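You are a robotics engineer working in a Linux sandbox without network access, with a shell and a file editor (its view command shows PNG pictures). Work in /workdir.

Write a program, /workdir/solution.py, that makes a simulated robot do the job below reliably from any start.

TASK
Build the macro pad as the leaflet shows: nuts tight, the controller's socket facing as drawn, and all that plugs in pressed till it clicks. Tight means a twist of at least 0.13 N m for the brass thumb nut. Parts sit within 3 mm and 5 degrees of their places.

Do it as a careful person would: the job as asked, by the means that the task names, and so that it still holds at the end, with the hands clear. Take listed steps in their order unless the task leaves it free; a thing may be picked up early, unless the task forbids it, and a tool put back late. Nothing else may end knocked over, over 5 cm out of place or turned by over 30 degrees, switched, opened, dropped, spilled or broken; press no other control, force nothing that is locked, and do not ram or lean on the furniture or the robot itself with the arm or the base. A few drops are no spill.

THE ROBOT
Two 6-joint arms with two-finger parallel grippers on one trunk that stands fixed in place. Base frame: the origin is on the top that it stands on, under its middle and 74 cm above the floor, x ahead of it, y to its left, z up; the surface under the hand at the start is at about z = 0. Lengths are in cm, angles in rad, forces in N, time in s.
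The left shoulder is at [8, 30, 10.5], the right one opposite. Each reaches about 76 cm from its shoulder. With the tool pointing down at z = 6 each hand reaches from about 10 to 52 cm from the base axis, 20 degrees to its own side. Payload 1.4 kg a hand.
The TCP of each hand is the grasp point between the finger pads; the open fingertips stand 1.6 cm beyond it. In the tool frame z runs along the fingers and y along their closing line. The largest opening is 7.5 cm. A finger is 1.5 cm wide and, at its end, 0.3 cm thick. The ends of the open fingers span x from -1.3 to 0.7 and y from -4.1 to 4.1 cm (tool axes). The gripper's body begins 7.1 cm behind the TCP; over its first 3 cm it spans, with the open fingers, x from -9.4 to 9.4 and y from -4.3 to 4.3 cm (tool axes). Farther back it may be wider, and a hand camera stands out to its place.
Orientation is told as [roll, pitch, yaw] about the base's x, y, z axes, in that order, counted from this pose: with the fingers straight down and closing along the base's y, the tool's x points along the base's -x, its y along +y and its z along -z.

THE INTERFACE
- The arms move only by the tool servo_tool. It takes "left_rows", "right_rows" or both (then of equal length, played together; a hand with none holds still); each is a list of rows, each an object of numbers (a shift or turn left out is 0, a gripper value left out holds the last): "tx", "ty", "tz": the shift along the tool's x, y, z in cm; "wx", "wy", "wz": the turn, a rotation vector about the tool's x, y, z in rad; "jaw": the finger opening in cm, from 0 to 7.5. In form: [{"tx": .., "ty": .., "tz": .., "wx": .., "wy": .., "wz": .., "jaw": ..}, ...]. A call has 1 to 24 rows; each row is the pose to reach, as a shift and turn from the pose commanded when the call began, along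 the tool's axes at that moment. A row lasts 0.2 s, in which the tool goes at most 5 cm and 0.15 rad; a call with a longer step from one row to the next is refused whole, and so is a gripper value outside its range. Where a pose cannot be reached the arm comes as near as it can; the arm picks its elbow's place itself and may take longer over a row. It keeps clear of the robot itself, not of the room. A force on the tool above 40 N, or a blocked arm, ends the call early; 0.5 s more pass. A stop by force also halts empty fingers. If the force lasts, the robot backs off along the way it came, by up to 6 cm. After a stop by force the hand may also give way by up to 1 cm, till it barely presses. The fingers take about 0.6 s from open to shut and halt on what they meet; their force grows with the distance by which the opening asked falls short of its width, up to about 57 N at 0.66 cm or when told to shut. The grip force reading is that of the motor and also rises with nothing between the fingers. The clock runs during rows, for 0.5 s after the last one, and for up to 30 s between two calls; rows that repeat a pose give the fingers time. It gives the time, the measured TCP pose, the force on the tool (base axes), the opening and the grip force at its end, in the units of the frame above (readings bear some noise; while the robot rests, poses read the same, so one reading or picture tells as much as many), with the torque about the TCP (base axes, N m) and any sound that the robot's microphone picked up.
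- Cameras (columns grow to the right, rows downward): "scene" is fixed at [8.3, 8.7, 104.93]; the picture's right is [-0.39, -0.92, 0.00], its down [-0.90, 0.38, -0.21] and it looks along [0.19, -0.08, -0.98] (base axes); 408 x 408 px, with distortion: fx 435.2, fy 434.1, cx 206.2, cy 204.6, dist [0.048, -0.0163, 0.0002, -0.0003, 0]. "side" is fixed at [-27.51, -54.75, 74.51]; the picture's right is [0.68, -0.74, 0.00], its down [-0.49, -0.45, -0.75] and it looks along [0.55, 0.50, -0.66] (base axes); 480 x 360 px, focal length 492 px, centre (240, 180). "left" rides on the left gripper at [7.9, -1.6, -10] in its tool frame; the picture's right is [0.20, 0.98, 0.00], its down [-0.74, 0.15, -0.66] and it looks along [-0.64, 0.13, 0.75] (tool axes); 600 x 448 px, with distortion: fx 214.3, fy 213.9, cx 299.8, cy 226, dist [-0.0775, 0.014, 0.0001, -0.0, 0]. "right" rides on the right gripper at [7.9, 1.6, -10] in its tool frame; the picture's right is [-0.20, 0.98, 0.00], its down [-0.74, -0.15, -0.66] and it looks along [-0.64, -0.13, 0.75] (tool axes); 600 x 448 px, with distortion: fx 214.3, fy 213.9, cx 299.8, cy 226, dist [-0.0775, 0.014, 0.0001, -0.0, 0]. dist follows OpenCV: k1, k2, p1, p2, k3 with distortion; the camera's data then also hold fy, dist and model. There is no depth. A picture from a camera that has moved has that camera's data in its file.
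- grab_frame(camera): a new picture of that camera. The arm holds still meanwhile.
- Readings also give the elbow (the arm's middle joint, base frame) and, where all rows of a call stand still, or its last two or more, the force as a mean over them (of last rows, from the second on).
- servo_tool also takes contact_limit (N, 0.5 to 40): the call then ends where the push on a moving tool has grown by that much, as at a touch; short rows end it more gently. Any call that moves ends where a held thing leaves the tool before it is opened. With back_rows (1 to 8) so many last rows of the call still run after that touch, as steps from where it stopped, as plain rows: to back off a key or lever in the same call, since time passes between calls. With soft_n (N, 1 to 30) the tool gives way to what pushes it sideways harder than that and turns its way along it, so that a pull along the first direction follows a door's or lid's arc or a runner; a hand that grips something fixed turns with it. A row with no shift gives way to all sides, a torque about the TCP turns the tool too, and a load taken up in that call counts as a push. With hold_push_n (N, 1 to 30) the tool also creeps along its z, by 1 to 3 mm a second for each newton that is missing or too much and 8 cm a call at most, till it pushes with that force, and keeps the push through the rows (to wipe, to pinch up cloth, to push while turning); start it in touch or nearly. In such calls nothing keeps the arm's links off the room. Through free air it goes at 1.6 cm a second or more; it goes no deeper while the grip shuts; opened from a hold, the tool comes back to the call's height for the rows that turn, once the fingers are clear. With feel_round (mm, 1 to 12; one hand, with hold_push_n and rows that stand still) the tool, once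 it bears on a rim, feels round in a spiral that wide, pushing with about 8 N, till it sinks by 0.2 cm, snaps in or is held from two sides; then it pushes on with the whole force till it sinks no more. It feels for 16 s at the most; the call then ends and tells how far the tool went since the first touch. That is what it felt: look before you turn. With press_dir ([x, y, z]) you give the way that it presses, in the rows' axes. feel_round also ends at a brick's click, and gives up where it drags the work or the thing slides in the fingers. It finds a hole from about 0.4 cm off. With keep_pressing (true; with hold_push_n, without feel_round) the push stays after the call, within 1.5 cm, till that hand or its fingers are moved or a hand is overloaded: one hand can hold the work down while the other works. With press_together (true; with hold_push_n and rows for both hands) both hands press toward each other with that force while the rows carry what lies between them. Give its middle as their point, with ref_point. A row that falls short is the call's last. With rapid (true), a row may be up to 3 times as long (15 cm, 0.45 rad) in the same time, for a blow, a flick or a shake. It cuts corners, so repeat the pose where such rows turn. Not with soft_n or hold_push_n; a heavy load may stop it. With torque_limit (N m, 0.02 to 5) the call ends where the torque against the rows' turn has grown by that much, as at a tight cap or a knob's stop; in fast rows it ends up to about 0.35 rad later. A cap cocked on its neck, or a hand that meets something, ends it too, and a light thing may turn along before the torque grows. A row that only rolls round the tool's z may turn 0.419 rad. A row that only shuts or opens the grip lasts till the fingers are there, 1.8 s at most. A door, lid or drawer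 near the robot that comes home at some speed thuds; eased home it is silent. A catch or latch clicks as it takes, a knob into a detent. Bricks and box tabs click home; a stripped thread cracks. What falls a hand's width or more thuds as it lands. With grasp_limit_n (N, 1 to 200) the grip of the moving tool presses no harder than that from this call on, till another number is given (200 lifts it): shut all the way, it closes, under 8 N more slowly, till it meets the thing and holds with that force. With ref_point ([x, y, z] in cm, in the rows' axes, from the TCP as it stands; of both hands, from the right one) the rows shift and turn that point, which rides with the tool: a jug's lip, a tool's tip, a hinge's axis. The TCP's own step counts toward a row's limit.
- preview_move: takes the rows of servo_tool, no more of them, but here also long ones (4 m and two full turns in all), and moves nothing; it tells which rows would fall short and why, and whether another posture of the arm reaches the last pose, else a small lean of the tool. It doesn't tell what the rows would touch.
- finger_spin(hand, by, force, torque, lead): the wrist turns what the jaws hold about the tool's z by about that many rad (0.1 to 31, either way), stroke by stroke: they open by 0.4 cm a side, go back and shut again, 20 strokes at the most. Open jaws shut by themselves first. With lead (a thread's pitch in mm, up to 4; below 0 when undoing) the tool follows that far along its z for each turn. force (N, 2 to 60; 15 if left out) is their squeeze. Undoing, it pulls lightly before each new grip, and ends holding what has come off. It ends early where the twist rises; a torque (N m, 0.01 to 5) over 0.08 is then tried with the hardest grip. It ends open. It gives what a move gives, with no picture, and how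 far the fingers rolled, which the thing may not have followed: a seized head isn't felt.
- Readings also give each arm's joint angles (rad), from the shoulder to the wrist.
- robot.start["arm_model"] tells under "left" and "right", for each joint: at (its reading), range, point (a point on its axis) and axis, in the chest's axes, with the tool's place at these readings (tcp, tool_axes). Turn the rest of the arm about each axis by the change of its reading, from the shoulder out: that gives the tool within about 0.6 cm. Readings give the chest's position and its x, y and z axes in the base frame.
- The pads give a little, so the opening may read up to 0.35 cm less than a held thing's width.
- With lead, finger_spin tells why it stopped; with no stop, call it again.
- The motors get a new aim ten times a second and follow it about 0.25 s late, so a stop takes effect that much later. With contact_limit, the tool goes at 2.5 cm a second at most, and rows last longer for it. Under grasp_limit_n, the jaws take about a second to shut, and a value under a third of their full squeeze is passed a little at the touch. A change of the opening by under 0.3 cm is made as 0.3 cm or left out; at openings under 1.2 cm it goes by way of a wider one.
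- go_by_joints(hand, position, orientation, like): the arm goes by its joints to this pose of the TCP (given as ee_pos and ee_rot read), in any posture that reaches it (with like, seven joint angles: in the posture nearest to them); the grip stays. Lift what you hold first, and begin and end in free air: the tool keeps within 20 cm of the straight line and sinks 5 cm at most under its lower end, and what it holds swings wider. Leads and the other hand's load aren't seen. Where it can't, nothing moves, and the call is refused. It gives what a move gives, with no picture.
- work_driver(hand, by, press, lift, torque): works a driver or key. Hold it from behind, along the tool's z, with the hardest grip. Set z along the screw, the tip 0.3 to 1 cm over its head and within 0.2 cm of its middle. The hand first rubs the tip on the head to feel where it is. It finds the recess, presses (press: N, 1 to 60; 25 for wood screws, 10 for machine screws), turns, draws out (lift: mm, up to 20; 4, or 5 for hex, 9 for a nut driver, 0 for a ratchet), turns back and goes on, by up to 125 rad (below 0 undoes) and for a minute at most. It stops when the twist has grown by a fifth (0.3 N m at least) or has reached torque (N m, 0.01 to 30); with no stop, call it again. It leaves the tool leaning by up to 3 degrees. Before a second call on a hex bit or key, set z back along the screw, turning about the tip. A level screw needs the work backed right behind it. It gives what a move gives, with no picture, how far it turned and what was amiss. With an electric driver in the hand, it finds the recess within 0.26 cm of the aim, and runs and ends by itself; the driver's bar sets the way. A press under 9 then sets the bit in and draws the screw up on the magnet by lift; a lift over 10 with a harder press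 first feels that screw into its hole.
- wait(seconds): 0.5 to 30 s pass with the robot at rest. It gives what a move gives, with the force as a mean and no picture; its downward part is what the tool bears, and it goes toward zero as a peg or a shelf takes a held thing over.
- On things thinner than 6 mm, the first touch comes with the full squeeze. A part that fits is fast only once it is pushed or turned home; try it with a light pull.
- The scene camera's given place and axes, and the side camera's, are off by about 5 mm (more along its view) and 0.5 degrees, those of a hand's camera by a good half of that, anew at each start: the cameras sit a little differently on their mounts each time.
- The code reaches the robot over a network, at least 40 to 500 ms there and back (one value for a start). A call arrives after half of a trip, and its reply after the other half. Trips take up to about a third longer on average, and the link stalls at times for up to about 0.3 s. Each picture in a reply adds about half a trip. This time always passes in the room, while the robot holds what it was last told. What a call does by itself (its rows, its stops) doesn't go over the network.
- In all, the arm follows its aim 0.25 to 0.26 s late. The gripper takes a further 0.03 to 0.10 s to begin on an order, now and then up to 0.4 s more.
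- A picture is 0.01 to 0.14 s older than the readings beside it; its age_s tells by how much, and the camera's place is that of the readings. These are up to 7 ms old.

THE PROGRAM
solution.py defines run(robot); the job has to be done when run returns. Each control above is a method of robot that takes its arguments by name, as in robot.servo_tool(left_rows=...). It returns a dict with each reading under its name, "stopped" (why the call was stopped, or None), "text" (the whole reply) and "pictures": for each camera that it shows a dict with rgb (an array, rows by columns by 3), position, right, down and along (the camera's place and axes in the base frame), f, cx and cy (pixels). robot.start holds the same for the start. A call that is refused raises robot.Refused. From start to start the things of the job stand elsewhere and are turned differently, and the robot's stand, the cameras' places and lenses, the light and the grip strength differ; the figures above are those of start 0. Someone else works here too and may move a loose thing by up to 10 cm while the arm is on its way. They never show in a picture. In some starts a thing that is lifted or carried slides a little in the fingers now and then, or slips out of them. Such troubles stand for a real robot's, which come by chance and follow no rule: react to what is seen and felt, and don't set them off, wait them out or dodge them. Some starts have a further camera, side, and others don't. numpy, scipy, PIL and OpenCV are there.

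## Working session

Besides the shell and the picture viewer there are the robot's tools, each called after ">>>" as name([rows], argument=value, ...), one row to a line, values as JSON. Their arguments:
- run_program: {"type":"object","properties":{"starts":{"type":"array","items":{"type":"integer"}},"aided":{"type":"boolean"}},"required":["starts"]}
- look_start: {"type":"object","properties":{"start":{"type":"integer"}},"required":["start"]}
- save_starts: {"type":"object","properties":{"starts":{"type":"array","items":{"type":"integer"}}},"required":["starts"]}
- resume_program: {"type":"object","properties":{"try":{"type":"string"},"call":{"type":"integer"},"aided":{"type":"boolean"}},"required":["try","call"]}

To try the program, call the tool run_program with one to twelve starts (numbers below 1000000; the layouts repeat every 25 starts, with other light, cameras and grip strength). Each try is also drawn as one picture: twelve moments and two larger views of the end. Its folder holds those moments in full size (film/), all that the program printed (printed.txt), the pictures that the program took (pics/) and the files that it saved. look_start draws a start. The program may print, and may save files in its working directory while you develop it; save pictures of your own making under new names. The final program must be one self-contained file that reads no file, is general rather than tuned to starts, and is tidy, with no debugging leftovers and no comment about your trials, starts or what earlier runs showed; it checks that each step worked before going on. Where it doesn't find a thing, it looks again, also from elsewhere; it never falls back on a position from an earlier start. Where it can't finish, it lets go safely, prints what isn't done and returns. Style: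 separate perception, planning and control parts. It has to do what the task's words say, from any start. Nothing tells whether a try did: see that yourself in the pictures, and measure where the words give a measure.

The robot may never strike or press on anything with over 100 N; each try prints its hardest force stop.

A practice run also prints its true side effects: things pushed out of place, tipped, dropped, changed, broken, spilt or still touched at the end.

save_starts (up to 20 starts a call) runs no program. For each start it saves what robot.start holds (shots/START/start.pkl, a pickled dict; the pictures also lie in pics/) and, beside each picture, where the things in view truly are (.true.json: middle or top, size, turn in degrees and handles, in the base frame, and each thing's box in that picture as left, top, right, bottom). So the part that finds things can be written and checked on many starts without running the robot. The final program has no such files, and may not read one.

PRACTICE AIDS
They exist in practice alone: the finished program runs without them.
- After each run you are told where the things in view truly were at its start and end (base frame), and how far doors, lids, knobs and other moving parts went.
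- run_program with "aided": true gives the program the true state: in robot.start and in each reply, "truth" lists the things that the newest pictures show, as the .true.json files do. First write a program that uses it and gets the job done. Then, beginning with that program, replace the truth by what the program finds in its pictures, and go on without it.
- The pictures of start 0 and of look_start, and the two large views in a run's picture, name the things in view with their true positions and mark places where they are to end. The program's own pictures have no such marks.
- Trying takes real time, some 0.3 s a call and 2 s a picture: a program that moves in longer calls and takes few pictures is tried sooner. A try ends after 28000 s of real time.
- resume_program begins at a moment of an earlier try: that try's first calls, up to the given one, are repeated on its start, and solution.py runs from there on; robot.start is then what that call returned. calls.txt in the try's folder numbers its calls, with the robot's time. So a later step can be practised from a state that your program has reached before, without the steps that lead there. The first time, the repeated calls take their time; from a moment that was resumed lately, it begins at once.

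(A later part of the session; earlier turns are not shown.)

```bash
cd /workdir; wc -l src/*; cat src/55_grasps.py
```

```text
    11 src/00_head.py
   106 src/10_geometry.py
   174 src/20_kinematics.py
   203 src/25_kit.py
   256 src/30_view.py
   198 src/32_plates.py
   158 src/33_parts.py
   131 src/34_atlas.py
   250 src/40_scene.py
   200 src/50_room.py
   349 src/55_grasps.py
   136 src/60_arm.py
   208 src/65_handler.py
   298 src/70_job.py
  2678 total
# ================================================================ planning: grasps

HARDEST = 200.0
PLATE_GRIP = 15.0
PLATE_BITE = 0.5          # how far the fingertips reach past the middle of a plate's edge, if the table lets them
NUT_OPENING = 3.2
ALONG, ACROSS = (0.0, math.pi), (math.pi / 2, -math.pi / 2)      # the hand's yaws at which its fingers close along v, along u
PITCHES = (0.0, -0.2, 0.2, -0.4, 0.4, -0.55, 0.55, -0.7, 0.7)

# For fitting a part: how high over its foot the fingertips end, and the hand's yaws that leave the fingers room on the pad.
FITTING = {NUT: (0.4, ()), KNOB: (0.5, ALONG), CONTROLLER: (0.8, ACROSS), DISPLAY: (0.4, ALONG),
           **{part: (0.84, ALONG) for part in SWITCHES.values()}, **{part: (0.35, ALONG) for part in CAPS.values()}}


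class Grasp:
    """A way to hold a thing."""

    def __init__(self, tips, yaw, pitch, width, gap, cost, force=HARDEST, fitting=True, touching=False, first=None):
        self.hand = tool_pose(tips, yaw, pitch) @ shifted(z=-FINGERTIP)      # in the thing's frame
        self.yaw, self.cost, self.force = yaw, cost + 3 * abs(pitch), force
        self.width, self.opening = width, width + gap
        self.fitting = fitting        # whether the thing can be built in as it is held
        self.touching = touching      # whether the fingertips are set on something before they shut
        self.first = first or self    # a wider grasp that first squares the thing up between the fingers
        self.way = self.hand[:3, 2] / self.hand[2, 2]      # along which the hand comes and goes, for each cm of height

    def over(self, frame, height=0.0):
        """The hand's pose at a thing with this pose, or on its way there."""
        return frame @ shifted(*height * self.way) @ self.hand

    def sweep(self):
        """Points in the hand's frame that the fingers' ends take up as they come down open and shut."""
        across = (self.width / 2 + 0.35, self.opening / 2 + 0.1, self.opening / 2 + 0.45)
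        along = ((-0.6, 1.4), (0, 1.4), (0.65, 1.4), (-1.2, 0.7), (0.7, 0.7), (-2.4, -0.7), (-0.8, -0.7), (0.7, -0.7), (-3.3, -1.8))
        return np.array([(x, side * y, z) for x, z in along for y in across for side in (-1, 1)])


def fingertips(opening):
    return np.vstack([finger_corners(opening, side)[:4] for side in (-1, 1)])


def plate_grasps(plate, frame, floor):
    """Ways to take a plate: by its long edges, and the circuit board also by its encoder.

    The floor tells how high what lies under the plate is at some points.
    """
    grasps, heavy, lean = [], plate is BASE, math.asin(frame[2, 1])
    for yaw, pitch, u, roll in itertools.product(ALONG, PITCHES, (0, -1, 1) if heavy else (0, -1.6, 1.6, -3.2, 3.2, -4.8, 4.8),
                                                 (0, -lean) if abs(lean) > 0.1 and not heavy else (0,)):
        tips = (PLATE_BITE + HALF_WIDTH * abs(math.sin(roll))) * tool_pose([0, 0, 0], yaw, pitch)[:3, 2]
        grasps.append(Grasp(tips, yaw, pitch, 2 * HALF_WIDTH * math.cos(roll) - 0.05, 1.25, (1.0 if heavy else 0.3) * abs(u) + 8 * abs(roll),
                            HARDEST if heavy else PLATE_GRIP))
        grasps[-1].hand, grasps[-1].way = pose(rotation([roll, 0, 0]), [u, 0, -plate.thickness / 2]) @ grasps[-1].hand, UP
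    tips = np.array([[carry(frame @ grasp.hand, fingertips(opening)) for opening in (grasp.opening, grasp.width)] for grasp in grasps])
    for grasp, (opened, shut) in zip(grasps, (tips[..., 2] - floor(tips)).min(-1)):
        rise = max(-opened, -shut, 0)
        grasp.hand = shifted(z=rise / frame[2, 2]) @ grasp.hand
        grasp.touching = opened + rise < 0.15
        grasp.cost += (2 if grasp.touching else 9) * rise + 4 * (rise > PLATE_BITE + 0.05)
    if plate is BOARD:
        grasps += [Grasp([KNOB_U, 0, 0.17 + 0.4 * abs(pitch)], yaw, pitch, 1.15, 1.2, 0.8)
                   for yaw in ALONG + ACROSS for pitch in (0, -0.2, 0.2, -0.4)]
    return grasps


def righting_grasps(form):
    """Ways to take a toppled part: with the hand leaning one way, so that it leans the other way once the part is righted."""
    grasps, body = [], next(carry(form.lie, solid) for solid, paint in form.solids if paint == OWN)
    for yaw, extra in itertools.product(ALONG, (0, 0.12, -0.12, 0.25, -0.25)):
        lean = form.roll / 2 + extra
        tips = (body.min(0) + body.max(0)) / 2 - 0.2 * np.array([math.sin(lean), 0, math.cos(lean)])
        tips[2] = max(tips[2], 0.15 + 0.6 * math.sin(lean))
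        grasps.append(Grasp(tips, yaw, lean * math.cos(yaw), 2 * form.half_sizes[1] - 0.12, 1.1, 6 * abs(extra) - 3 * lean, fitting=False))
    return grasps


@functools.cache
def part_grasps(part):
    """Ways to take a small part: upright ones with which it can be fitted, and any with which it can be moved."""
    if part not in PARTS:
        return righting_grasps(part)
    grasps, tips = [], [0, 0, FITTING[part][0]]
    for yaw in ALONG + ACROSS if part.turns else np.arange(-11, 13) * math.pi / 12:
        width = 2 * part.half_sizes[0 if yaw in ACROSS else 1] - 0.12
        tippy = part is DISPLAY and yaw in ACROSS      # it stands on a narrow plug, and a push from the side topples it
        if part is CONTROLLER and yaw in ACROSS:       # by the header on its board
            grasps.append(Grasp(tips, yaw, 0, 0.89, 0.5, 0, touching=True, first=Grasp([0, 0, 0.35], yaw, 0, width, 1.0, 0, PLATE_GRIP)))
        elif part is not CONTROLLER and not tippy:
            flange = 0.09 * (part in SWITCHES.values())      # a switch is held above it
            grasps.append(Grasp(tips, yaw, 0, width - flange, 1.0 + flange, 0))
        sides = [(yaw, width - 0.07, 4.0) if tippy else (yaw, width, 0.3 * width)]
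        sides += [(yaw + math.pi / 4, 1.38 * width, 2.0)] * (part.turns == 4)      # or by two corners
        grasps += [Grasp([0, 0, 0.3 + 0.55 * abs(pitch)], turn, pitch, span, 1.1, cost, fitting=False)
                   for turn, span, cost in sides for pitch in PITCHES]
    return grasps


# ================================================================ planning: moves

Move = collections.namedtuple("Move", "cost body grasp target")


class Planner:
    """Chooses the arm, the grasp and the place for each move.

    Where a thing may go is given as its landings: a function of an arm's body and a grasp that lists (cost, pose).
    """

    def __init__(self, room, bodies):
        self.room, self.scene, self.bodies = room, room.scene, bodies
        self.tried = []      # poses in which a hand has gone for something
        self.shunned = []    # poses in which a hand could not put something down

    def others(self):
        """For each arm's body, the balls of the other arm as it waits."""
        postures = {body: body.posture(self.room.parking(body), 0) for body in self.bodies}
        return {body: np.vstack([other.arm_balls(postures[other]), other.hand_balls(postures[other])])
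                for body, other in zip(self.bodies, self.bodies[::-1])}

    def strain(self, body, hand, opening, load=NO_LOAD, way=UP):
        """The cost of working with the hand in this pose and of coming there; infinite where that can't be done."""
        gap, higher = self.room.clearance(body, hand, opening, load, self.others[body]), shifted(*3.5 * way) @ hand
        if gap > 0:
            gap = min(gap, self.room.clearance(body, higher, opening, load, self.others[body]))
        if gap <= 0:
            return math.inf
        slack = min(body.slack(body.posture(place, 0)).min() for place in (hand, higher))
        return 1.5 * max(1.5 - gap, 0) + 4 * max(0.2 - slack, 0) if slack > 0.04 else math.inf

    def obstruction(self, thing, frame, grasps):
        """For each grasp on a thing at this pose, the cost of what is or may be in the fingers' way."""
        points = np.array([carry(frame @ grasp.hand, grasp.sweep()) for grasp in grasps])
        struck = (points[..., 2] < self.scene.heights(points, 0.15, (thing,))) & (points[..., 2] > 0)
        unsure = (points[..., 2] < 1.8) & ~self.scene.vacant(points)
        strange = unsure & (points[..., 2] < STICK_TOP + 0.1) & self.scene.occupied(points, thing, frame)
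        return 0.05 * unsure.sum(1) + 0.35 * strange.sum(1) + 3.0 * struck.any(1) + 0.5 * struck.sum(1)

    def repetition(self, hand):
        """The cost of going for something as a hand has before: with the fingers at the same spots, or in the same pose."""
        near = [old for old in self.tried if distance(hand, old) < 0.8 and abs(hand[:3, 1] @ old[:3, 1]) > 0.9]
        return sum(0.8 + 0.8 * (norm(turn_vector(inverse(hand) @ old)) < 0.15) for old in near)

    def moves(self, thing, frame, landings):
        """All the ways to take a thing at this pose to one of its landings."""
        def floor(points):
            tops = self.scene.heights(points, 0.1, (thing,) + PARTS)
            return tops * (tops < points[..., 2] + PLATE_BITE + 0.3)

        for grasp in plate_grasps(thing, frame, floor) if thing in LAYERS else part_grasps(thing):
            for body in self.bodies:
                if body.posture(frame @ grasp.hand) is not None:
                    cost, target = min(landings(body, grasp), key=lambda landing: landing[0], default=(math.inf, None))
                    if cost < math.inf:
                        cost += grasp.cost + self.strain(body, frame @ grasp.first.hand, grasp.first.opening, way=frame[:3, :3] @ grasp.way)
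                    if cost < math.inf:
                        yield Move(cost, body, grasp, target)

    def ranked(self, thing, frame, landings):
        """Those moves, the safest first."""
        moves = list(self.moves(thing, frame, landings))
        if not moves:
            return []
        costs = self.obstruction(thing, frame, [move.grasp.first for move in moves])
        costs += [self.repetition(frame @ move.grasp.hand) for move in moves]
        return sorted((move._replace(cost=move.cost + cost) for move, cost in zip(moves, costs)), key=lambda move: move.cost)

    def viewpoints(self, body, lens, opening, thing, held, hand):
        """Poses near one over the pad from which the camera sees the pad past the plate in the hand, the best first."""
        plate, pad, load = self.scene.top, self.scene.pad, carry_balls(held, thing.balls)
        points = carry(self.scene.marks[plate].frame, plate.points)
        sides = ((plate.normals[:, 1] > 0.9, 25), (plate.normals[:, 1] < -0.9, 25), (np.abs(plate.normals[:, 0]) > 0.9, 8))
        free = cv2.erode(beside_gripper(lens, body, opening, carry(held, thing.corners)), np.ones((17, 17)), borderValue=0)
        back, options = pad[:3, 0] * np.sign(pad[:3, 0] @ hand[:3, 0]), []
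        for along, across in itertools.product((2.5, 5.0, 0.0), (6.5, -6.5, 8.0, -8.0, 5.0, -5.0)):
            spot = raised(body, shifted(*along * back + across * pad[:3, 1]) @ hand, 7.5)
            gap, camera = self.room.clearance(body, spot, opening, load, self.others[body]), spot @ body.camera_in_hand()
            if gap > 0 and carry(spot, load[:, :3])[:, 2].min() > PAD_TOP + 0.8:
                shown = sample(free, lens.project(carry(inverse(camera), points)), cv2.INTER_NEAREST, cv2.BORDER_CONSTANT)
                worth = shown * np.minimum(level_sharpness(lens, camera, points) / 10, 1) ** 2
                options.append((sum(min(worth[side].sum() / enough, 1) for side, enough in sides)
                                + 0.3 * min(gap, 1.5) - 0.03 * distance(spot, hand), spot))
        return [spot for _, spot in sorted(options, key=lambda option: -option[0])]

    def stack_landings(self, plate, pad):
        """A plate's poses on the stack, in the pad's frame."""
        def landings(body, grasp):
            for turn in (np.eye(4), HALF_TURN)[:plate.turns]:
                target = shifted(z=LAYER_TOP[plate]) @ turn
                hand = pad @ target @ grasp.hand
                cost = self.strain(body, shifted(z=0.7) @ hand, grasp.opening)
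                if cost < math.inf:
                    points = carry(shifted(z=0.4) @ hand, grasp.sweep())
                    yield cost + 3.0 * (points[:, 2] < self.scene.heights(points, 0.15, (plate, self.scene.top, BASE))).any(), target
        return landings

    def stroke(self, body, seat, pad):
        """The least and the greatest yaw between which a hand can turn a nut."""
        place = carry(pad, seat.place + [0, 0, 0.5 + FINGERTIP])
        away = place[:2] - body.chain.foot
        yaws = math.atan2(away[1], away[0]) + np.arange(-1.95, 2.0, 0.15)
        easy = [self.strain(body, tool_pose(place, yaw), NUT_OPENING) < 1.4 for yaw in yaws]
        runs = [[yaw for yaw, _ in run] for good, run in itertools.groupby(zip(yaws, easy), lambda pair: pair[1]) if good]
        run = max(runs, key=len, default=[0.0])
        spare = max(run[-1] - run[0] - 2.9, 0) / 2
        return run[0] + spare, run[-1] - spare

    def approaches(self, body, seat, pad):
        """The yaws on the pad at which a hand can serve a seat, each with its cost."""
        if seat.part is NUT:
            low, high = self.stroke(body, seat, pad)
            return [(4 / (high - low) - 1.3, high - yaw_of(pad))] if high - low > 1.4 else []
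        tips = seat.place + [0, 0, FITTING[seat.part][0] + FINGERTIP]
        costs = [(self.strain(body, pad @ tool_pose(tips, yaw), 3.5), yaw) for yaw in FITTING[seat.part][1]]
        return [(cost + 0.3 * (yaw != 0), yaw) for cost, yaw in costs if cost < math.inf]

    def seat_landings(self, seat, pad):
        """A small part's poses in its seat, in the pad's frame."""
        approaches, turns = {body: self.approaches(body, seat, pad) for body in self.bodies}, seat.part.turns

        def landings(body, grasp):
            return [(cost, flat_pose(*seat.place, yaw - grasp.yaw)) for cost, yaw in approaches[body]
                    if grasp.fitting and (turns == 0 or abs(wrapped(yaw - grasp.yaw, 2 * math.pi / turns)) < 0.1)]
        return landings

    def crowds(self, pad):
        """Whether a pad that stands here is where a hand has to lean out to take a part from beside its arm's foot."""
        offsets = [(frame, frame[:2, 3] - body.chain.foot) for thing, frame in self.scene.things() if thing in PARTS for body in self.bodies]
        return any(over(BASE, pad, frame[:3, 3] + np.r_[9 * unit(away), 0], 7.5)[0] for frame, away in offsets if norm(away) < 9.8)

    def hardship(self, pad):
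        """The cost of the worst seat of a pad that stands here."""
        worst = 2.0 * self.crowds(pad)
        for seat in NUT_SEATS + [PLUG_SEATS[i] for i in (0, 2, 5, -1)]:
            costs = [cost for body in self.bodies for cost, _ in self.approaches(body, seat, pad)]
            worst = max(worst, min(costs, default=math.inf))
            if worst == math.inf:
                break
        return worst

    def pad_on(self, base):
        """The pad's frame on a base at this pose, turned the way that is less work."""
        def work(pad):
            jobs = [(plate, self.stack_landings(plate, pad)) for plate in (BOARD, SWITCH_PLATE)]
            jobs.append((CONTROLLER, self.seat_landings(PLUG_SEATS[0], pad)))
            known = [(thing, self.scene.whereabouts(thing), landings) for thing, landings in jobs]
            return self.hardship(pad) + sum(min([move.cost for move in self.moves(*job)] + [4.0 if job[0] in LAYERS else 1.5])
                                            for job in known if job[1] is not None)
        return min((levelled(base, 0), levelled(base, 0) @ HALF_TURN), key=work)

    def free_places(self, thing, frame, margin):
        """Poses on the table with bare table all round, the handiest first."""
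        grid = Grid(1.0, (0, 48), (self.scene.table_end, self.scene.kit_end))
        points = grid.points(0.7)
        free = self.scene.vacant(points) | over(thing, frame, points, 1.0)[0] & (frame[2, 3] < thing.rest + 0.3)
        free = (free & (self.scene.heights(points, 0.5, (thing,) if thing in LAYERS else ()) == 0)).astype(np.uint8)
        reach = np.min([np.abs(np.linalg.norm(points[..., :2] - body.chain.foot, axis=-1) - 28) for body in self.bodies], 0)
        costs = 0.05 * np.maximum(reach - 5, 0) + 0.04 * np.linalg.norm(points[..., :2] - frame[:2, 3], axis=-1)
        costs += 0.15 * np.maximum(18 - np.hypot(grid.x, grid.y), 0) + 0.1 * np.maximum(self.scene.table_end + 12 - grid.y, 0)
        window, places = Grid(1.0, (-13, 14), (-13, 14)).points(0), []
        for turn in np.arange(-11, 13) * math.pi / 12 if thing in LAYERS else np.arange(-5, 7) * math.pi / 6:
            yaw = yaw_of(frame) + turn
            footprint = over(thing, flat_pose(yaw=yaw), window, margin)[0].astype(np.uint8)
            cells = np.argwhere(cv2.erode(free, footprint, borderValue=0))
            places += [(costs[i, j] + 0.1 * abs(turn), i, j, yaw) for i, j in cells if thing in LAYERS or i % 2 == j % 2 == 0]
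        return [flat_pose(grid.x[i, j], grid.y[i, j], thing.rest, yaw) @ thing.righting for _, i, j, yaw in sorted(places)]

    def shelves(self, thing):
        """A plate's poses on top of the loose plates that are needed after it."""
        later = LAYERS[LAYERS.index(thing) + 1:] if thing in LAYERS[1:] else ()
        return [mark.frame @ shifted(z=thing.thickness) @ turn for plate, mark in self.scene.marks.items() for turn in (np.eye(4), HALF_TURN)
                if plate in later and not plate.fittings and tilt_of(mark.frame) < 0.03 and self.scene.lying_on(plate) is None]

    def onto_table(self, thing, frame, holds, useful):
        """The first of these moves that can end on a free place of the table that is useful; None if none can."""
        roomy, tight = (self.free_places(thing, frame, margin) for margin in ((1.6, 1.0) if thing in LAYERS else (2.6, 1.8)))
        useless = np.full((1, 4, 4), math.inf)
        for most, places in ((1.0, roomy), (1.0, tight), (1.0, self.shelves(thing)), (2.2, roomy + tight)):
            for target in places:
                if (np.abs(useless - target) < [0.2, 0.2, 0.2, 1.5]).all((1, 2)).any():
                    continue
                for move in holds:
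                    hand, load = target @ move.grasp.hand, carry_balls(inverse(move.grasp.hand), thing.balls)
                    if all(distance(hand, old) > 5 for old in self.shunned) and self.strain(move.body, hand, move.grasp.opening, load) < most:
                        if useful(target):
                            return move._replace(target=target)
                        useless = np.vstack([useless, [target]])
                        break
        return None

    def aside(self, thing, frame, useful):
        """A move that puts a thing on a free place of the table that is useful; None if there is none."""
        moves = self.ranked(thing, frame, lambda body, grasp: [(0.0, None)])
        holds = [move for body in self.bodies for move in [move for move in moves if move.body is body][:2]]
        return self.onto_table(thing, frame, [move for move in moves if any(move is hold for hold in holds)
                                              and move.cost < moves[0].cost + 2.5], useful)

    def leads_to(self, thing, landings):
        """Tells of a place whether a thing can be taken from there straight to one of its landings."""
        return lambda place: any(move.cost < 1.5 for move in self.moves(thing, place, landings))

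    def inward(self, thing, frame):
        """A move that brings a thing nearer to where both hands reach; None if there is none."""
        return self.aside(thing, frame, lambda place: abs(place[1, 3]) < abs(frame[1, 3]) - 4 and 18 < place[0, 3] < 36)

    def next_move(self, thing, frame, landings):
        """The next move on a thing's way to one of its landings, and whether it is the last."""
        moves = self.ranked(thing, frame, landings)
        if moves and moves[0].cost < 3.2:
            return moves[0], True
        relay = self.aside(thing, frame, self.leads_to(thing, landings))
        if moves and (relay is None or relay.cost + 1.5 > moves[0].cost):
            return moves[0], True
        return relay or self.inward(thing, frame), False

    def clearing(self, thing, frame):
        """A move that gets a plate out of the way, or rights a toppled part; None if there is none."""
        stacked = thing in LAYERS and self.scene.top
        handy = stacked and self.aside(thing, frame, self.leads_to(thing, self.stack_landings(thing, self.scene.pad)))
        return handy or self.aside(thing, frame, lambda place: True)

    def resiting(self, base):
        """A move that brings the base to where the hands can work better; None if it had best stay."""
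        def hardship(place):
            return min(self.hardship(levelled(place, 0) @ turn) for turn in (np.eye(4), HALF_TURN))

        here = hardship(base) if tilt_of(base) < 0.035 and base[2, 3] < BASE.rest + 0.3 else math.inf
        if here < 1.5:
            return None
        move = self.aside(BASE, base, lambda place: not self.crowds(place) and self.hardship(levelled(place, 0)) < 0.8)
        return move if move or here < math.inf else self.aside(BASE, base, lambda place: hardship(place) < math.inf)


class SeatSearch:
    """Where a seat may be, given the places at which the part has not sunk into it."""

    def __init__(self, middle):
        span = np.arange(-0.6, 0.61, 0.03)
        self.places = np.stack(np.meshgrid(span, span), -1) + middle
        square = span ** 2 + span[:, None] ** 2
        self.chance = sum(np.exp(-square / (2 * spread ** 2)) / spread ** 2 for spread in (0.08, 0.18))

    def missed(self, place):
        self.chance *= 1 - 0.85 * np.exp(-(np.linalg.norm(self.places - place, axis=-1) / 0.1) ** 4)

    def best(self):
        return self.places.reshape(-1, 2)[cv2.GaussianBlur(self.chance, (0, 0), 2.5).argmax()]
```

```bash
cd /workdir; cat src/60_arm.py; cat src/50_room.py
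```

```text
# ================================================================ control: one arm

ROW_KEYS = ("tx", "ty", "tz", "wx", "wy", "wz")


class Trouble(Exception):
    """A step did not work."""


class NoWay(Trouble):
    """A hand can't get to a pose."""


class Arm:
    """One arm, moved to true poses of its hand."""

    def __init__(self, robot, side):
        self.robot, self.side = robot, side
        self.body = Body(side, robot.start)
        self.other = None
        self.thing = self.grasp = self.held = None      # what it holds, how, and that thing's pose in the hand's frame
        self.clicks = 0                                 # how many were heard during its moves, less the pops that undo one
        self.fell_short = False                         # whether its last move ended at a row that was out of reach
        self.table_colour = None
        self._note(robot.start)

    def _note(self, reply):
        self.reading, self.opening = read_pose(reply, self.side), reply[self.side + "_width"]
        self.squeeze = reply[self.side + "_finger_force"]

    @property
    def hand(self):
        return self.body.hand(self.reading)

    @property
    def load(self):
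        return carry_balls(self.held, self.thing.balls) if self.thing else NO_LOAD

    def grips(self):
        """Whether the fingers stand as far apart as they do on the thing of its grasp."""
        return abs(self.opening - self.grasp.width) < 0.25

    def balls(self):
        joints = self.body.joints(self.reading)
        return np.vstack([self.body.arm_balls(joints), self.body.hand_balls(joints),
                          carry_balls(self.hand, finger_balls(self.opening))])

    def view_of(self, picture):
        balls = np.vstack([self.body.arm_balls(self.body.joints(self.reading)), self.other.balls(), MAST])
        view = View(picture, self.body, self.reading, self.opening, balls, self.table_colour)
        self.table_colour = view.table
        return view

    def look(self):
        return self.view_of(self.robot.grab_frame(camera=self.side)["pictures"][self.side])

    def play(self, rows, **options):
        """Plays rows; True if a limit on the torque ended them."""
        try:
            reply = self.robot.servo_tool(**{self.side + "_rows": rows}, **options)
        except self.robot.Refused as refusal:
            raise Trouble(f"a move was refused: {refusal}")
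        self._note(reply)
        self.fell_short = "out of reach" in reply["text"]
        heard = " ".join(line for line in reply["text"].splitlines() if "heard" in line)
        self.clicks += heard.count("snap") + heard.count("click") - heard.count("pop")
        if self.thing and not self.grips():
            raise Trouble(f"the {self.thing.name} has slipped")
        if "leant" in reply["text"]:
            raise Trouble("the arm has met something")
        if reply["stopped"] and not ("torque_limit" in options and "torque" in reply["stopped"]):
            raise Trouble(reply["stopped"])
        return bool(reply["stopped"])

    def _row(self, reading, jaw):
        row = dict(zip(ROW_KEYS, twist_of(inverse(self.reading) @ reading).tolist()))
        return row if jaw is None else dict(row, jaw=float(jaw))

    def follow(self, hands, jaw=None, stride=4.2, **options):
        """Moves the hand through these poses; the fingers go to the jaw once it has reached the first."""
        steps, last = [], self.reading
        for index, goal in enumerate(map(self.body.reading_for, hands)):
            gap = twist_of(inverse(last) @ goal)
            count = math.ceil(max(norm(gap[:3]) / stride, norm(gap[3:]) / 0.146, 0.5))
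            steps += [(blend(last, goal, (i + 1) / count), jaw if index else None) for i in range(count)]
            last = goal
        shortfalls = 0
        while steps:
            gap = twist_of(inverse(self.reading) @ steps[0][0])
            count = math.ceil(max(norm(gap[:3]) / 4.9, norm(gap[3:]) / 0.148))
            steps[:0] = [(blend(self.reading, steps[0][0], i / count), None) for i in range(1, count)]
            count = next((i for i, (step, _) in enumerate(steps[:24]) if norm(turn_vector(inverse(self.reading) @ step)) > 3.0), 24)
            self.play([self._row(*step) for step in steps[:count]], **options)
            misses = [norm(twist_of(inverse(self.reading) @ step) * [1, 1, 1, 5, 5, 5]) for step, _ in steps[:count]]
            reached = np.argmin(misses) if self.fell_short else len(misses) - 1
            steps, shortfalls = steps[reached + 1:], shortfalls + self.fell_short
            if misses[reached] > 4.5 or shortfalls > 12:
                raise Trouble("the arm did not get there")

    def may_follow(self, hands):
        """Whether the robot's own check finds the arm clear of the robot on the way through these poses."""
        rows = [self._row(self.body.reading_for(hand), None) for hand in hands]
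        return "robot's body" not in self.robot.preview_move(**{self.side + "_rows": rows})["text"]

    def miss(self, hand, lever=3.0):
        """How far the hand is from a pose, counting a turn by what it does at the lever's end."""
        gap = twist_of(inverse(self.hand) @ hand)
        return math.hypot(norm(gap[:3]), lever * norm(gap[3:]))

    def settle(self, hand, within=0.12, lever=3.0, tries=3):
        """Corrects the hand's pose till it is near enough."""
        for _ in range(tries):
            if self.miss(hand, lever) > within:
                self.follow([hand], stride=1.5)

    def set_jaw(self, opening, **options):
        self.play([{"jaw": float(opening)}], **options)

    def press(self, force, twist=0.0):
        """Goes straight down till the hand pushes with this force, twisting to and fro meanwhile."""
        rows = [{"wz": twist * way} for way in (0, 1, 1, -1, -1, 0)] if twist else [{}] * 4
        self.play(rows, hold_push_n=force, press_dir=(-self.hand[2, :3]).tolist())

    def nudge(self, shifts):
        """Shifts the hand's aim, one row for each shift (base axes, all from the present aim)."""
        self.play([dict(zip(ROW_KEYS, (self.hand[:3, :3].T @ shift).tolist())) for shift in np.array(shifts, float)])

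    def twirl(self, place, yaw, jaw, step, **options):
        """Sets the fingers, then turns the upright hand at a place to a yaw; True if a limit on the torque ended that."""
        start = hand_yaw(self.hand)
        turn = wrapped(yaw - start)
        hands = [tool_pose(place, start + turn * share) for share in np.linspace(0, 1, math.ceil(abs(turn) / step) + 1)[1:]]
        pause = [] if jaw is None else [{"jaw": jaw}] * 3
        return self.play(pause + [self._row(self.body.reading_for(hand), None) for hand in hands], **options)


# ================================================================ planning: ways through the air

# The trunk between the arms, as balls (x, y, z, radius).
MAST = np.array([(0, 0, 0, 6.2), (0, 0, 3.5, 6.2), (0, 0, 8, 4.8), (0, 0, 12, 3.8)]
                + [(-0.25 * (z - 12), 0, z, 3.4) for z in range(16, 50, 4)], float)
BENCH_GAPS = (2.6, 4.4)           # from the table's right edge to the bench beside it: at the near end, and farther on
BENCH_PIPE = (3.7, 8.3, 1.1)      # a pipe along the bench: gap, z, radius
LEAFLET_SLOPE = 1.08
CRUISE = 8.6          # the grasp point's height between places
DETOURS = ((), (30.0,), (22.0,), (26.0, 0.8), (32.0, 0.4), (20.0, 0.4))      # inner radius, fan
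NO_LOAD = np.zeros((0, 4))


def ball_gaps(first, second):
    return np.linalg.norm(first[:, None, :3] - second[:, :3], axis=-1) - first[:, None, 3] - second[:, 3]


def carry_balls(frame, balls):
    return np.c_[carry(frame, balls[:, :3]), balls[:, 3]]


def finger_balls(opening):
    slices = ((0, 0.2, 1.0, 0.6), (-0.7, 0.3, -0.5, 1.3), (-1.2, 0.6, -2.5, 1.7), (-3, 0.8, -4, 1.8),
              (-0.8, 1.0, -5.5, 1.7), (-4.6, 1.0, -5.7, 1.7))
    return np.array([(x, side * (opening / 2 + y), z, radius) for x, y, z, radius in slices for side in (-1, 1)])


class Room:
    """What the arms have to keep clear of."""

    def __init__(self, scene):
        self.scene = scene

    def margin(self, balls):
        """The least gap between these balls and the furniture, the leaflets and the trunk."""
        x, y, z, radius = balls.T
        beyond = self.scene.table_end - y
        gaps = [np.interp(x, (10, 14), BENCH_GAPS) - beyond - radius, ball_gaps(balls, MAST),
                np.hypot(BENCH_PIPE[0] - beyond, BENCH_PIPE[1] - z) - BENCH_PIPE[2] - radius]
        if x.max() > 35:
            feet, places = self.scene.leaflets.T[:, :, None]
            front = (feet - x) * math.sin(LEAFLET_SLOPE) + z * math.cos(LEAFLET_SLOPE)
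            gaps.append(np.hypot(np.maximum(front, 0), np.maximum(np.abs(y - places) - 1, 0)) - radius)
        return min(gap.min() for gap in gaps)

    def headroom(self, balls):
        """The least gap between these balls and the things on the table."""
        low = balls[balls[:, 2] - balls[:, 3] < 6]
        return (low[:, 2] - low[:, 3] - np.maximum(self.scene.heights(low[:, :3], 1.5), 1.2)).min() if len(low) else math.inf

    def clearance(self, body, hand, opening=WIDE_OPEN, load=NO_LOAD, others=NO_LOAD):
        """The least gap of an arm with its hand at this pose to the room, to itself and to other balls."""
        joints = body.posture(hand, 0.015)
        if joints is None:
            return -math.inf
        links, gripper = body.arm_balls(joints), body.hand_balls(joints)
        moving = np.vstack([gripper[:-2], carry_balls(hand, np.vstack([finger_balls(opening), load]))])
        whole = np.vstack([moving, gripper[-2:], links[11:]])
        return min(self.margin(whole), self.headroom(gripper), ball_gaps(moving, links[:10]).min(), body.foot_gap(moving),
                   ball_gaps(whole, others).min(initial=99) - 1.0)

    def above(self, body, hand, height, *bulk):
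        """A pose over another at about this height: straight above it if that is clear, else a little aside."""
        def worth(option):
            return min(self.clearance(body, option, *bulk), 1.5) - 0.15 * distance(option, hand) - 0.3 * max(height - option[2, 3], 0)

        straight = raised(body, hand, height)
        if worth(straight) > 1.0:
            return straight
        aside = [raised(body, shifted(*shift) @ hand, height) for reach in (2.5, 5.0) for shift in disc(reach, 0)[::3]]
        return max([straight] + aside, key=worth)

    def parking(self, body):
        """Where a hand waits."""
        for bearing in np.sign(body.chain.foot[1]) * np.radians([45, 30, 15, 0]):
            hand = tool_pose([*(body.chain.foot + 22 * np.array([math.cos(bearing), math.sin(bearing)])), 11], bearing)
            if self.clearance(body, hand) > 3.5:
                break
        return hand


def raised(body, hand, height):
    """The pose above another at this height; where the arm can't get there, as high as it can."""
    for level in np.arange(height, hand[2, 3], -1.0):
        higher = body.leaning(shifted(z=level - hand[2, 3]) @ hand, 0.2)
        if higher is not None:
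            return higher
    return hand


def sweep(body, start, end, inner=None, fan=math.pi):
    """Poses from one pose to another round the arm's foot, by way of an inner radius within a fan if one is given."""
    def polar(hand):
        away = hand[:2, 3] - body.chain.foot
        bearing = math.atan2(away[1], away[0])
        return np.array([norm(away), bearing, hand[2, 3], wrapped(hand_yaw(hand) - bearing)])

    marks = [polar(start), polar(end)]
    leans = [pose(rotation(-UP * hand_yaw(hand)) @ hand[:3, :3]) for hand in (start, end)]
    if inner is not None:
        marks[1:1] = [np.r_[inner, np.clip(mark[1], -fan, fan), max(mark[2], CRUISE), mark[3]] for mark in marks]
    legs = [max(math.hypot(b[0] - a[0], (b[1] - a[1]) * max(a[0], b[0]), b[2] - a[2]) / 4.0,
                abs(b[1] + b[3] - a[1] - a[3]) / 0.135, abs(b[3] - a[3]) / 0.2, 1e-3) for a, b in zip(marks, marks[1:])]
    count = math.ceil(max(sum(legs), norm(turn_vector(inverse(leans[0]) @ leans[1])) / 0.1))
    stations, path = np.cumsum([0] + legs) / sum(legs), []
    for share in np.arange(1, count) / count:
        reach, bearing, height, turn = (np.interp(share, stations, values) for values in np.array(marks).T)
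        spot = body.chain.foot + reach * np.array([math.cos(bearing), math.sin(bearing)])
        hand = flat_pose(*spot, height, bearing + turn) @ blend(*leans, share)
        leant = body.leaning(hand)
        path.append(hand if leant is None else leant)
    return path + [end]


def route(room, body, start, goal, opening=WIDE_OPEN, load=NO_LOAD, others=NO_LOAD):
    """Poses that lead up from the start, across and down to the goal; None if no way is clear."""
    def clear(hand):
        return room.clearance(body, hand, opening, load, others)

    def sag(hand):
        return CRUISE - 3.6 - carry(hand, load[:, :3])[:, 2].min(initial=99)

    if clear(goal) < -0.5:
        return None
    first, last = (room.above(body, hand, CRUISE, opening, load, others) for hand in (start, goal))
    wanted, least = min(2.0, clear(first), clear(last)) - 0.4, min(0.0, clear(first), clear(last)) - 0.3
    ways = []
    for detour in DETOURS:
        path = sweep(body, first, last, *detour)
        gap = min(clear(hand) for hand in path)
        droop = max(map(sag, path)) - max(sag(first), sag(last), 0)
        if gap > least and droop < 1.6:
            ways.append((max(wanted - gap, droop), [first] + path + [goal]))
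            if ways[-1][0] <= 0:
                break
    return min(ways, key=lambda way: way[0], default=(0, None))[1]


class Survey:
    """Chooses the places to look from, so that the table is seen twice and from many postures."""

    GOOD = 4.5      # pixels per cm
    LEAST_GAIN = {"left": 4, "right": 14}      # cells

    def __init__(self, room, lens, variant, near=None):
        self.room, self.lens, self.variant, self.grid = room, lens, variant, Grid(2.0)
        self.points = self.grid.points(0.5)
        x, y = self.grid.x, self.grid.y
        wanted = (x > 1) & (x < 54) & (y < min(28, room.scene.kit_end)) if near is None else np.hypot(x - near[0, 3], y - near[1, 3]) < 13
        wanted &= np.hypot(x, y) > 7
        self.wanted = {"left": wanted & (y > -6), "right": wanted & (y < 8)}
        self.seen = np.zeros(self.grid.shape)
        self.candidates, self.rolls = {}, {"left": [], "right": []}

    def concerns(self, body):
        return self.wanted[body.side].sum() > 20

    def _cover(self, camera, clear):
        pixels = self.lens.project(carry(inverse(camera), self.points))
        steep = camera[2, 3] / np.linalg.norm(self.points - camera[:3, 3], axis=-1)
        return clear(pixels) & (level_sharpness(self.lens, camera, self.points) * steep > self.GOOD)

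    def add(self, view):
        self.rolls[view.body.side].append(view.body.joints(view.reading)[5])
        self.seen += self._cover(view.camera, lambda pixels: view.shows(pixels, 12))

    def _prepare(self, body):
        free = cv2.erode(beside_gripper(self.lens, body, WIDE_OPEN), np.ones((25, 25)), borderValue=0)
        found = []
        for reach, bearing, turn, pitch in itertools.product(
                (17, 25, 33, 39), np.radians(np.arange(-100, 101, 20) + 7 * self.variant % 20), (-1.7, -0.85, 0, 0.85, 1.7), (0.25, 0)):
            spot = body.chain.foot + reach * np.array([math.cos(bearing), math.sin(bearing)])
            hand = tool_pose([*spot, 11.5], bearing + turn, pitch)
            joints = body.posture(hand, 0.06)
            if joints is not None:
                cover = self._cover(hand @ body.camera_in_hand(),
                                    lambda pixels: sample(free, pixels, cv2.INTER_NEAREST, cv2.BORDER_CONSTANT) > 0)
                found.append((hand, joints, cover))
        return found

    def next_way(self, body, start, others):
        """The way to the pose that shows most of the wanted cells still unseen; None if none is worth it."""
        if body.side not in self.candidates:
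            self.candidates[body.side] = self._prepare(body)
        need = np.select([self.seen == 0, self.seen == 1], [1.0, 0.3]) * self.wanted[body.side]
        need *= self.grid.y > self.room.scene.table_end
        options, here = self.candidates[body.side], body.chain.solve(start, stretch=True)
        gains = np.array([need[cover].sum() for _, _, cover in options])
        effort = np.array([1 + 0.12 * np.abs(joints - here).max()
                           + 0.3 * (np.abs(self.rolls[body.side] - joints[5]) < 0.6).sum() for _, joints, _ in options])
        for index in np.argsort(-gains / effort):
            hand = options[index][0]
            if gains[index] >= self.LEAST_GAIN[body.side] and self.room.clearance(body, hand, others=others) > 3.5:
                way = route(self.room, body, start, hand, others=others)
                if way is not None:
                    del options[index]
                    return way
        return None
```

```bash
cd /workdir; cat src/65_handler.py
```

```text
# ================================================================ control: finding, taking and carrying

GENTLE = 7.0     # N with which the fingers first meet a small part
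HOVER = 6.5      # the grasp point's height for a close look at a small part


class Handler:
    """Finds things, takes them and puts them down."""

    def __init__(self, robot):
        self.right, self.left = self.arms = Arm(robot, "right"), Arm(robot, "left")
        self.right.other, self.left.other = self.left, self.right
        self.scene = Scene([arm.body for arm in self.arms])
        self.room = Room(self.scene)
        self.planner = Planner(self.room, [arm.body for arm in self.arms])
        self.first_views = [arm.view_of(robot.start["pictures"][arm.side]) for arm in self.arms]
        self.lens = self.first_views[0].lens
        self.tours = itertools.count()

    def arm_with(self, body):
        return next(arm for arm in self.arms if arm.body is body)

    def travel(self, arm, goal, jaw=None):
        way = route(self.room, arm.body, arm.hand, goal, max(arm.opening, jaw or 0), arm.load, arm.other.balls())
        if way is None:
            raise NoWay("there is no clear way")
        arm.follow(way, jaw, stride=2.4 if isinstance(arm.thing, Part) else 4.2)

    def park(self, arm):
        hand = self.room.parking(arm.body)
        if arm.miss(hand) > 4:
            self.travel(arm, hand, WIDE_OPEN)

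    def look(self, arm):
        """A new view, from which the scene and the pose of what the hand holds are brought up to date."""
        view = arm.look()
        if arm.thing:
            seen = in_hand(view, arm.thing, view.hand @ arm.held)
            view.shows_load = seen is not None
            if view.shows_load:
                arm.held = inverse(view.hand) @ seen
            view.mask_solid(carry(view.hand @ arm.held, arm.thing.corners))
        self.scene.add(view)
        return view

    def tour(self, look, near=None, views=()):
        """Views of the kit's part of the table, or of what is near a place, taken with both hands in turn."""
        survey, views = Survey(self.room, self.lens, next(self.tours), near), list(views)
        for view in views:
            survey.add(view)
        for arm, most in ((self.left, 5), (self.right, 11)):
            if survey.concerns(arm.body):
                if arm is self.right or not views:
                    self.park(arm.other)
                for _ in range(most):
                    way = survey.next_way(arm.body, arm.hand, arm.other.balls())
                    if way is None:
                        break
                    arm.follow(way, WIDE_OPEN)
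                    views.append(look(arm))
                    survey.add(views[-1])
        return views

    def survey(self):
        """The first look round, which also calibrates the arms."""
        def look(arm):
            views.append(arm.look())
            self.scene.table_end = table_end(views) + doubt
            return views[-1]

        views, doubt = list(self.first_views), 2.5
        self.scene.table_end = table_end(views) + doubt
        self.scene.calibrate(self.tour(look, views=views))

    def locate(self, thing):
        """A thing's pose; if that is not known, the thing is sought, first near where it was."""
        scene, near = self.scene, self.scene.last_seen.get(thing)
        if scene.whereabouts(thing) is None and near is not None:
            scene.search(thing, scene.views[-1:], near)
            if scene.whereabouts(thing) is None:
                scene.search(thing, self.tour(self.look, near), near)
        if scene.whereabouts(thing) is None:
            scene.search(thing, self.tour(self.look), None)
        if scene.whereabouts(thing) is None:
            raise Trouble(f"the {thing.name} is not to be seen")
        return scene.whereabouts(thing)

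    def close_on(self, arm, thing, frame, grasp, rise):
        """Brings the open fingers down round a thing from a little above it and shuts them; gives its pose in the hand."""
        hand, near = grasp.over(frame), grasp.over(frame, rise)
        arm.follow([near], stride=2.0)
        arm.settle(near, 0.1)
        if arm.miss(near) > 0.5:
            raise Trouble(f"the hand does not get to the {thing.name}")
        if abs(arm.opening - grasp.opening) > 0.3:
            arm.set_jaw(grasp.opening)
        arm.grasp = grasp
        arm.follow([hand], stride=0.7)
        for allowed in (1.0, 0.45, 0.45):
            if arm.hand[2, 3] > hand[2, 3] + allowed:
                raise Trouble(f"something beside the {thing.name} is in the fingers' way")
            arm.settle(hand, 0.12 if grasp.touching else 0.09, tries=1)
        if grasp.touching:
            arm.press(2)
        if thing not in LAYERS:
            arm.set_jaw(0, grasp_limit_n=GENTLE)
        arm.set_jaw(0, grasp_limit_n=grasp.force)
        if not arm.grips():
            raise Trouble(f"the fingers have missed the {thing.name}")
        held = inverse(grasp.hand)
        held[[0, 2], 3] = (inverse(arm.hand) @ frame)[[0, 2], 3]
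        return held

    def take(self, thing, frame, move):
        """Takes a thing as a move says; gives the arm, or None if the thing is not as the move supposed."""
        arm, grasp = self.arm_with(move.body), move.grasp
        self.park(arm.other)
        opening, height = grasp.first.opening, CRUISE if thing in LAYERS else HOVER
        try:
            self.travel(arm, self.room.above(arm.body, grasp.over(frame, 3.5), height, opening), opening)
        except NoWay:
            self.planner.tried += [grasp.over(frame)] * 2
            return None
        frame = self.scene.confirm(thing, frame, self.look(arm))
        if frame is None:
            return None
        descent = [grasp.first.over(frame, height) for height in (2.6, 1.4, 0)]
        if not arm.may_follow(descent):
            self.planner.tried += [grasp.over(frame)] * 3
            return None
        self.planner.tried.append(grasp.over(frame))
        self.scene.unsteady.add(thing.whole)
        arm.grasp = grasp.first
        arm.follow(descent[:1], stride=2.5)
        held = self.close_on(arm, thing, frame, grasp.first, 1.4)
        on_flange = grasp.fitting and thing in SWITCHES.values() and arm.opening > grasp.width + 0.06
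        if grasp.first is not grasp or on_flange:
            frame = levelled(arm.hand @ held, 0.22 * on_flange)
            arm.set_jaw(opening, grasp_limit_n=HARDEST)
            held = self.close_on(arm, thing, frame, grasp, 0.7)
        arm.thing, arm.held = thing, held
        self.scene.lose(thing, frame)
        arm.follow([shifted(*height * frame[:3, :3] @ grasp.way) @ arm.hand for height in (0.6, 1.6, 3.4)], stride=1.0)
        self.look(arm)
        return arm

    def let_go(self, arm):
        """Opens the fingers and draws the hand straight up."""
        grasp, arm.thing = arm.grasp, None
        if arm.opening < grasp.opening - 0.1 or arm.squeeze > 3:
            arm.set_jaw(min(max(grasp.opening, arm.opening + 0.5), WIDE_OPEN), grasp_limit_n=HARDEST)
        arm.grasp, clear = None, shifted(z=2.5) @ arm.hand
        arm.follow([clear, self.room.above(arm.body, clear, HOVER, arm.opening)], stride=2.0)

    def put_down(self, arm, place):
        thing, hand = arm.thing, place @ inverse(arm.held)
        self.planner.shunned.append(hand)
        self.travel(arm, shifted(z=3.5) @ hand)
        arm.settle(shifted(z=1.6) @ hand, 0.3, 9.0)
        arm.follow([shifted(z=0.3) @ hand], stride=0.7)
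        arm.press(2)
        self.planner.shunned.pop()
        self.scene.expect(thing, levelled(arm.hand @ arm.held, place[2, 3]))
        self.let_go(arm)
        self.look(arm)

    def put_aside(self, thing, frame, move):
        if move is None:
            raise Trouble(f"there is no way to move the {thing.name}")
        arm = self.take(thing, frame, move)
        if arm:
            self.put_down(arm, move.target)

    def uncover(self, thing):
        """A thing's pose, once it is upright and no loose plate lies on it."""
        for _ in range(6):
            frame, hindrance = self.locate(thing), self.scene.hindrance(thing)
            if hindrance is None:
                return frame
            frame = self.uncover(hindrance) if thing in LAYERS else frame
            self.put_aside(hindrance, frame, self.planner.clearing(hindrance, frame))
        raise Trouble(f"the {thing.name} is not free to be taken")

    def fetch(self, thing, landings):
        """Takes a thing so that it can go to one of its landings, by way of the table if need be; gives arm and landing."""
        for _ in range(6):
            frame = self.uncover(thing)
            move, final = self.planner.next_move(thing, frame, landings)
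            arm = self.take(thing, frame, move) if final else self.put_aside(thing, frame, move)
            if arm:
                return arm, move.target
        raise Trouble(f"the {thing.name} could not be taken")

    def recover(self):
        """Leaves both hands empty and clear of the table, whatever they were doing."""
        for arm in self.arms:
            if arm.thing and arm.grips():
                frame, hold = arm.hand @ arm.held, copy.copy(arm.grasp)
                hold.hand = inverse(arm.held)
                move = self.planner.onto_table(arm.thing, frame, [Move(0, arm.body, hold, None)], lambda place: True)
                self.put_down(arm, move.target if move else self.scene.last_seen[arm.thing.whole])
            elif arm.grasp:
                if arm.thing:
                    self.scene.last_seen[arm.thing.whole] = arm.hand @ arm.held
                self.let_go(arm)
                self.look(arm)
```

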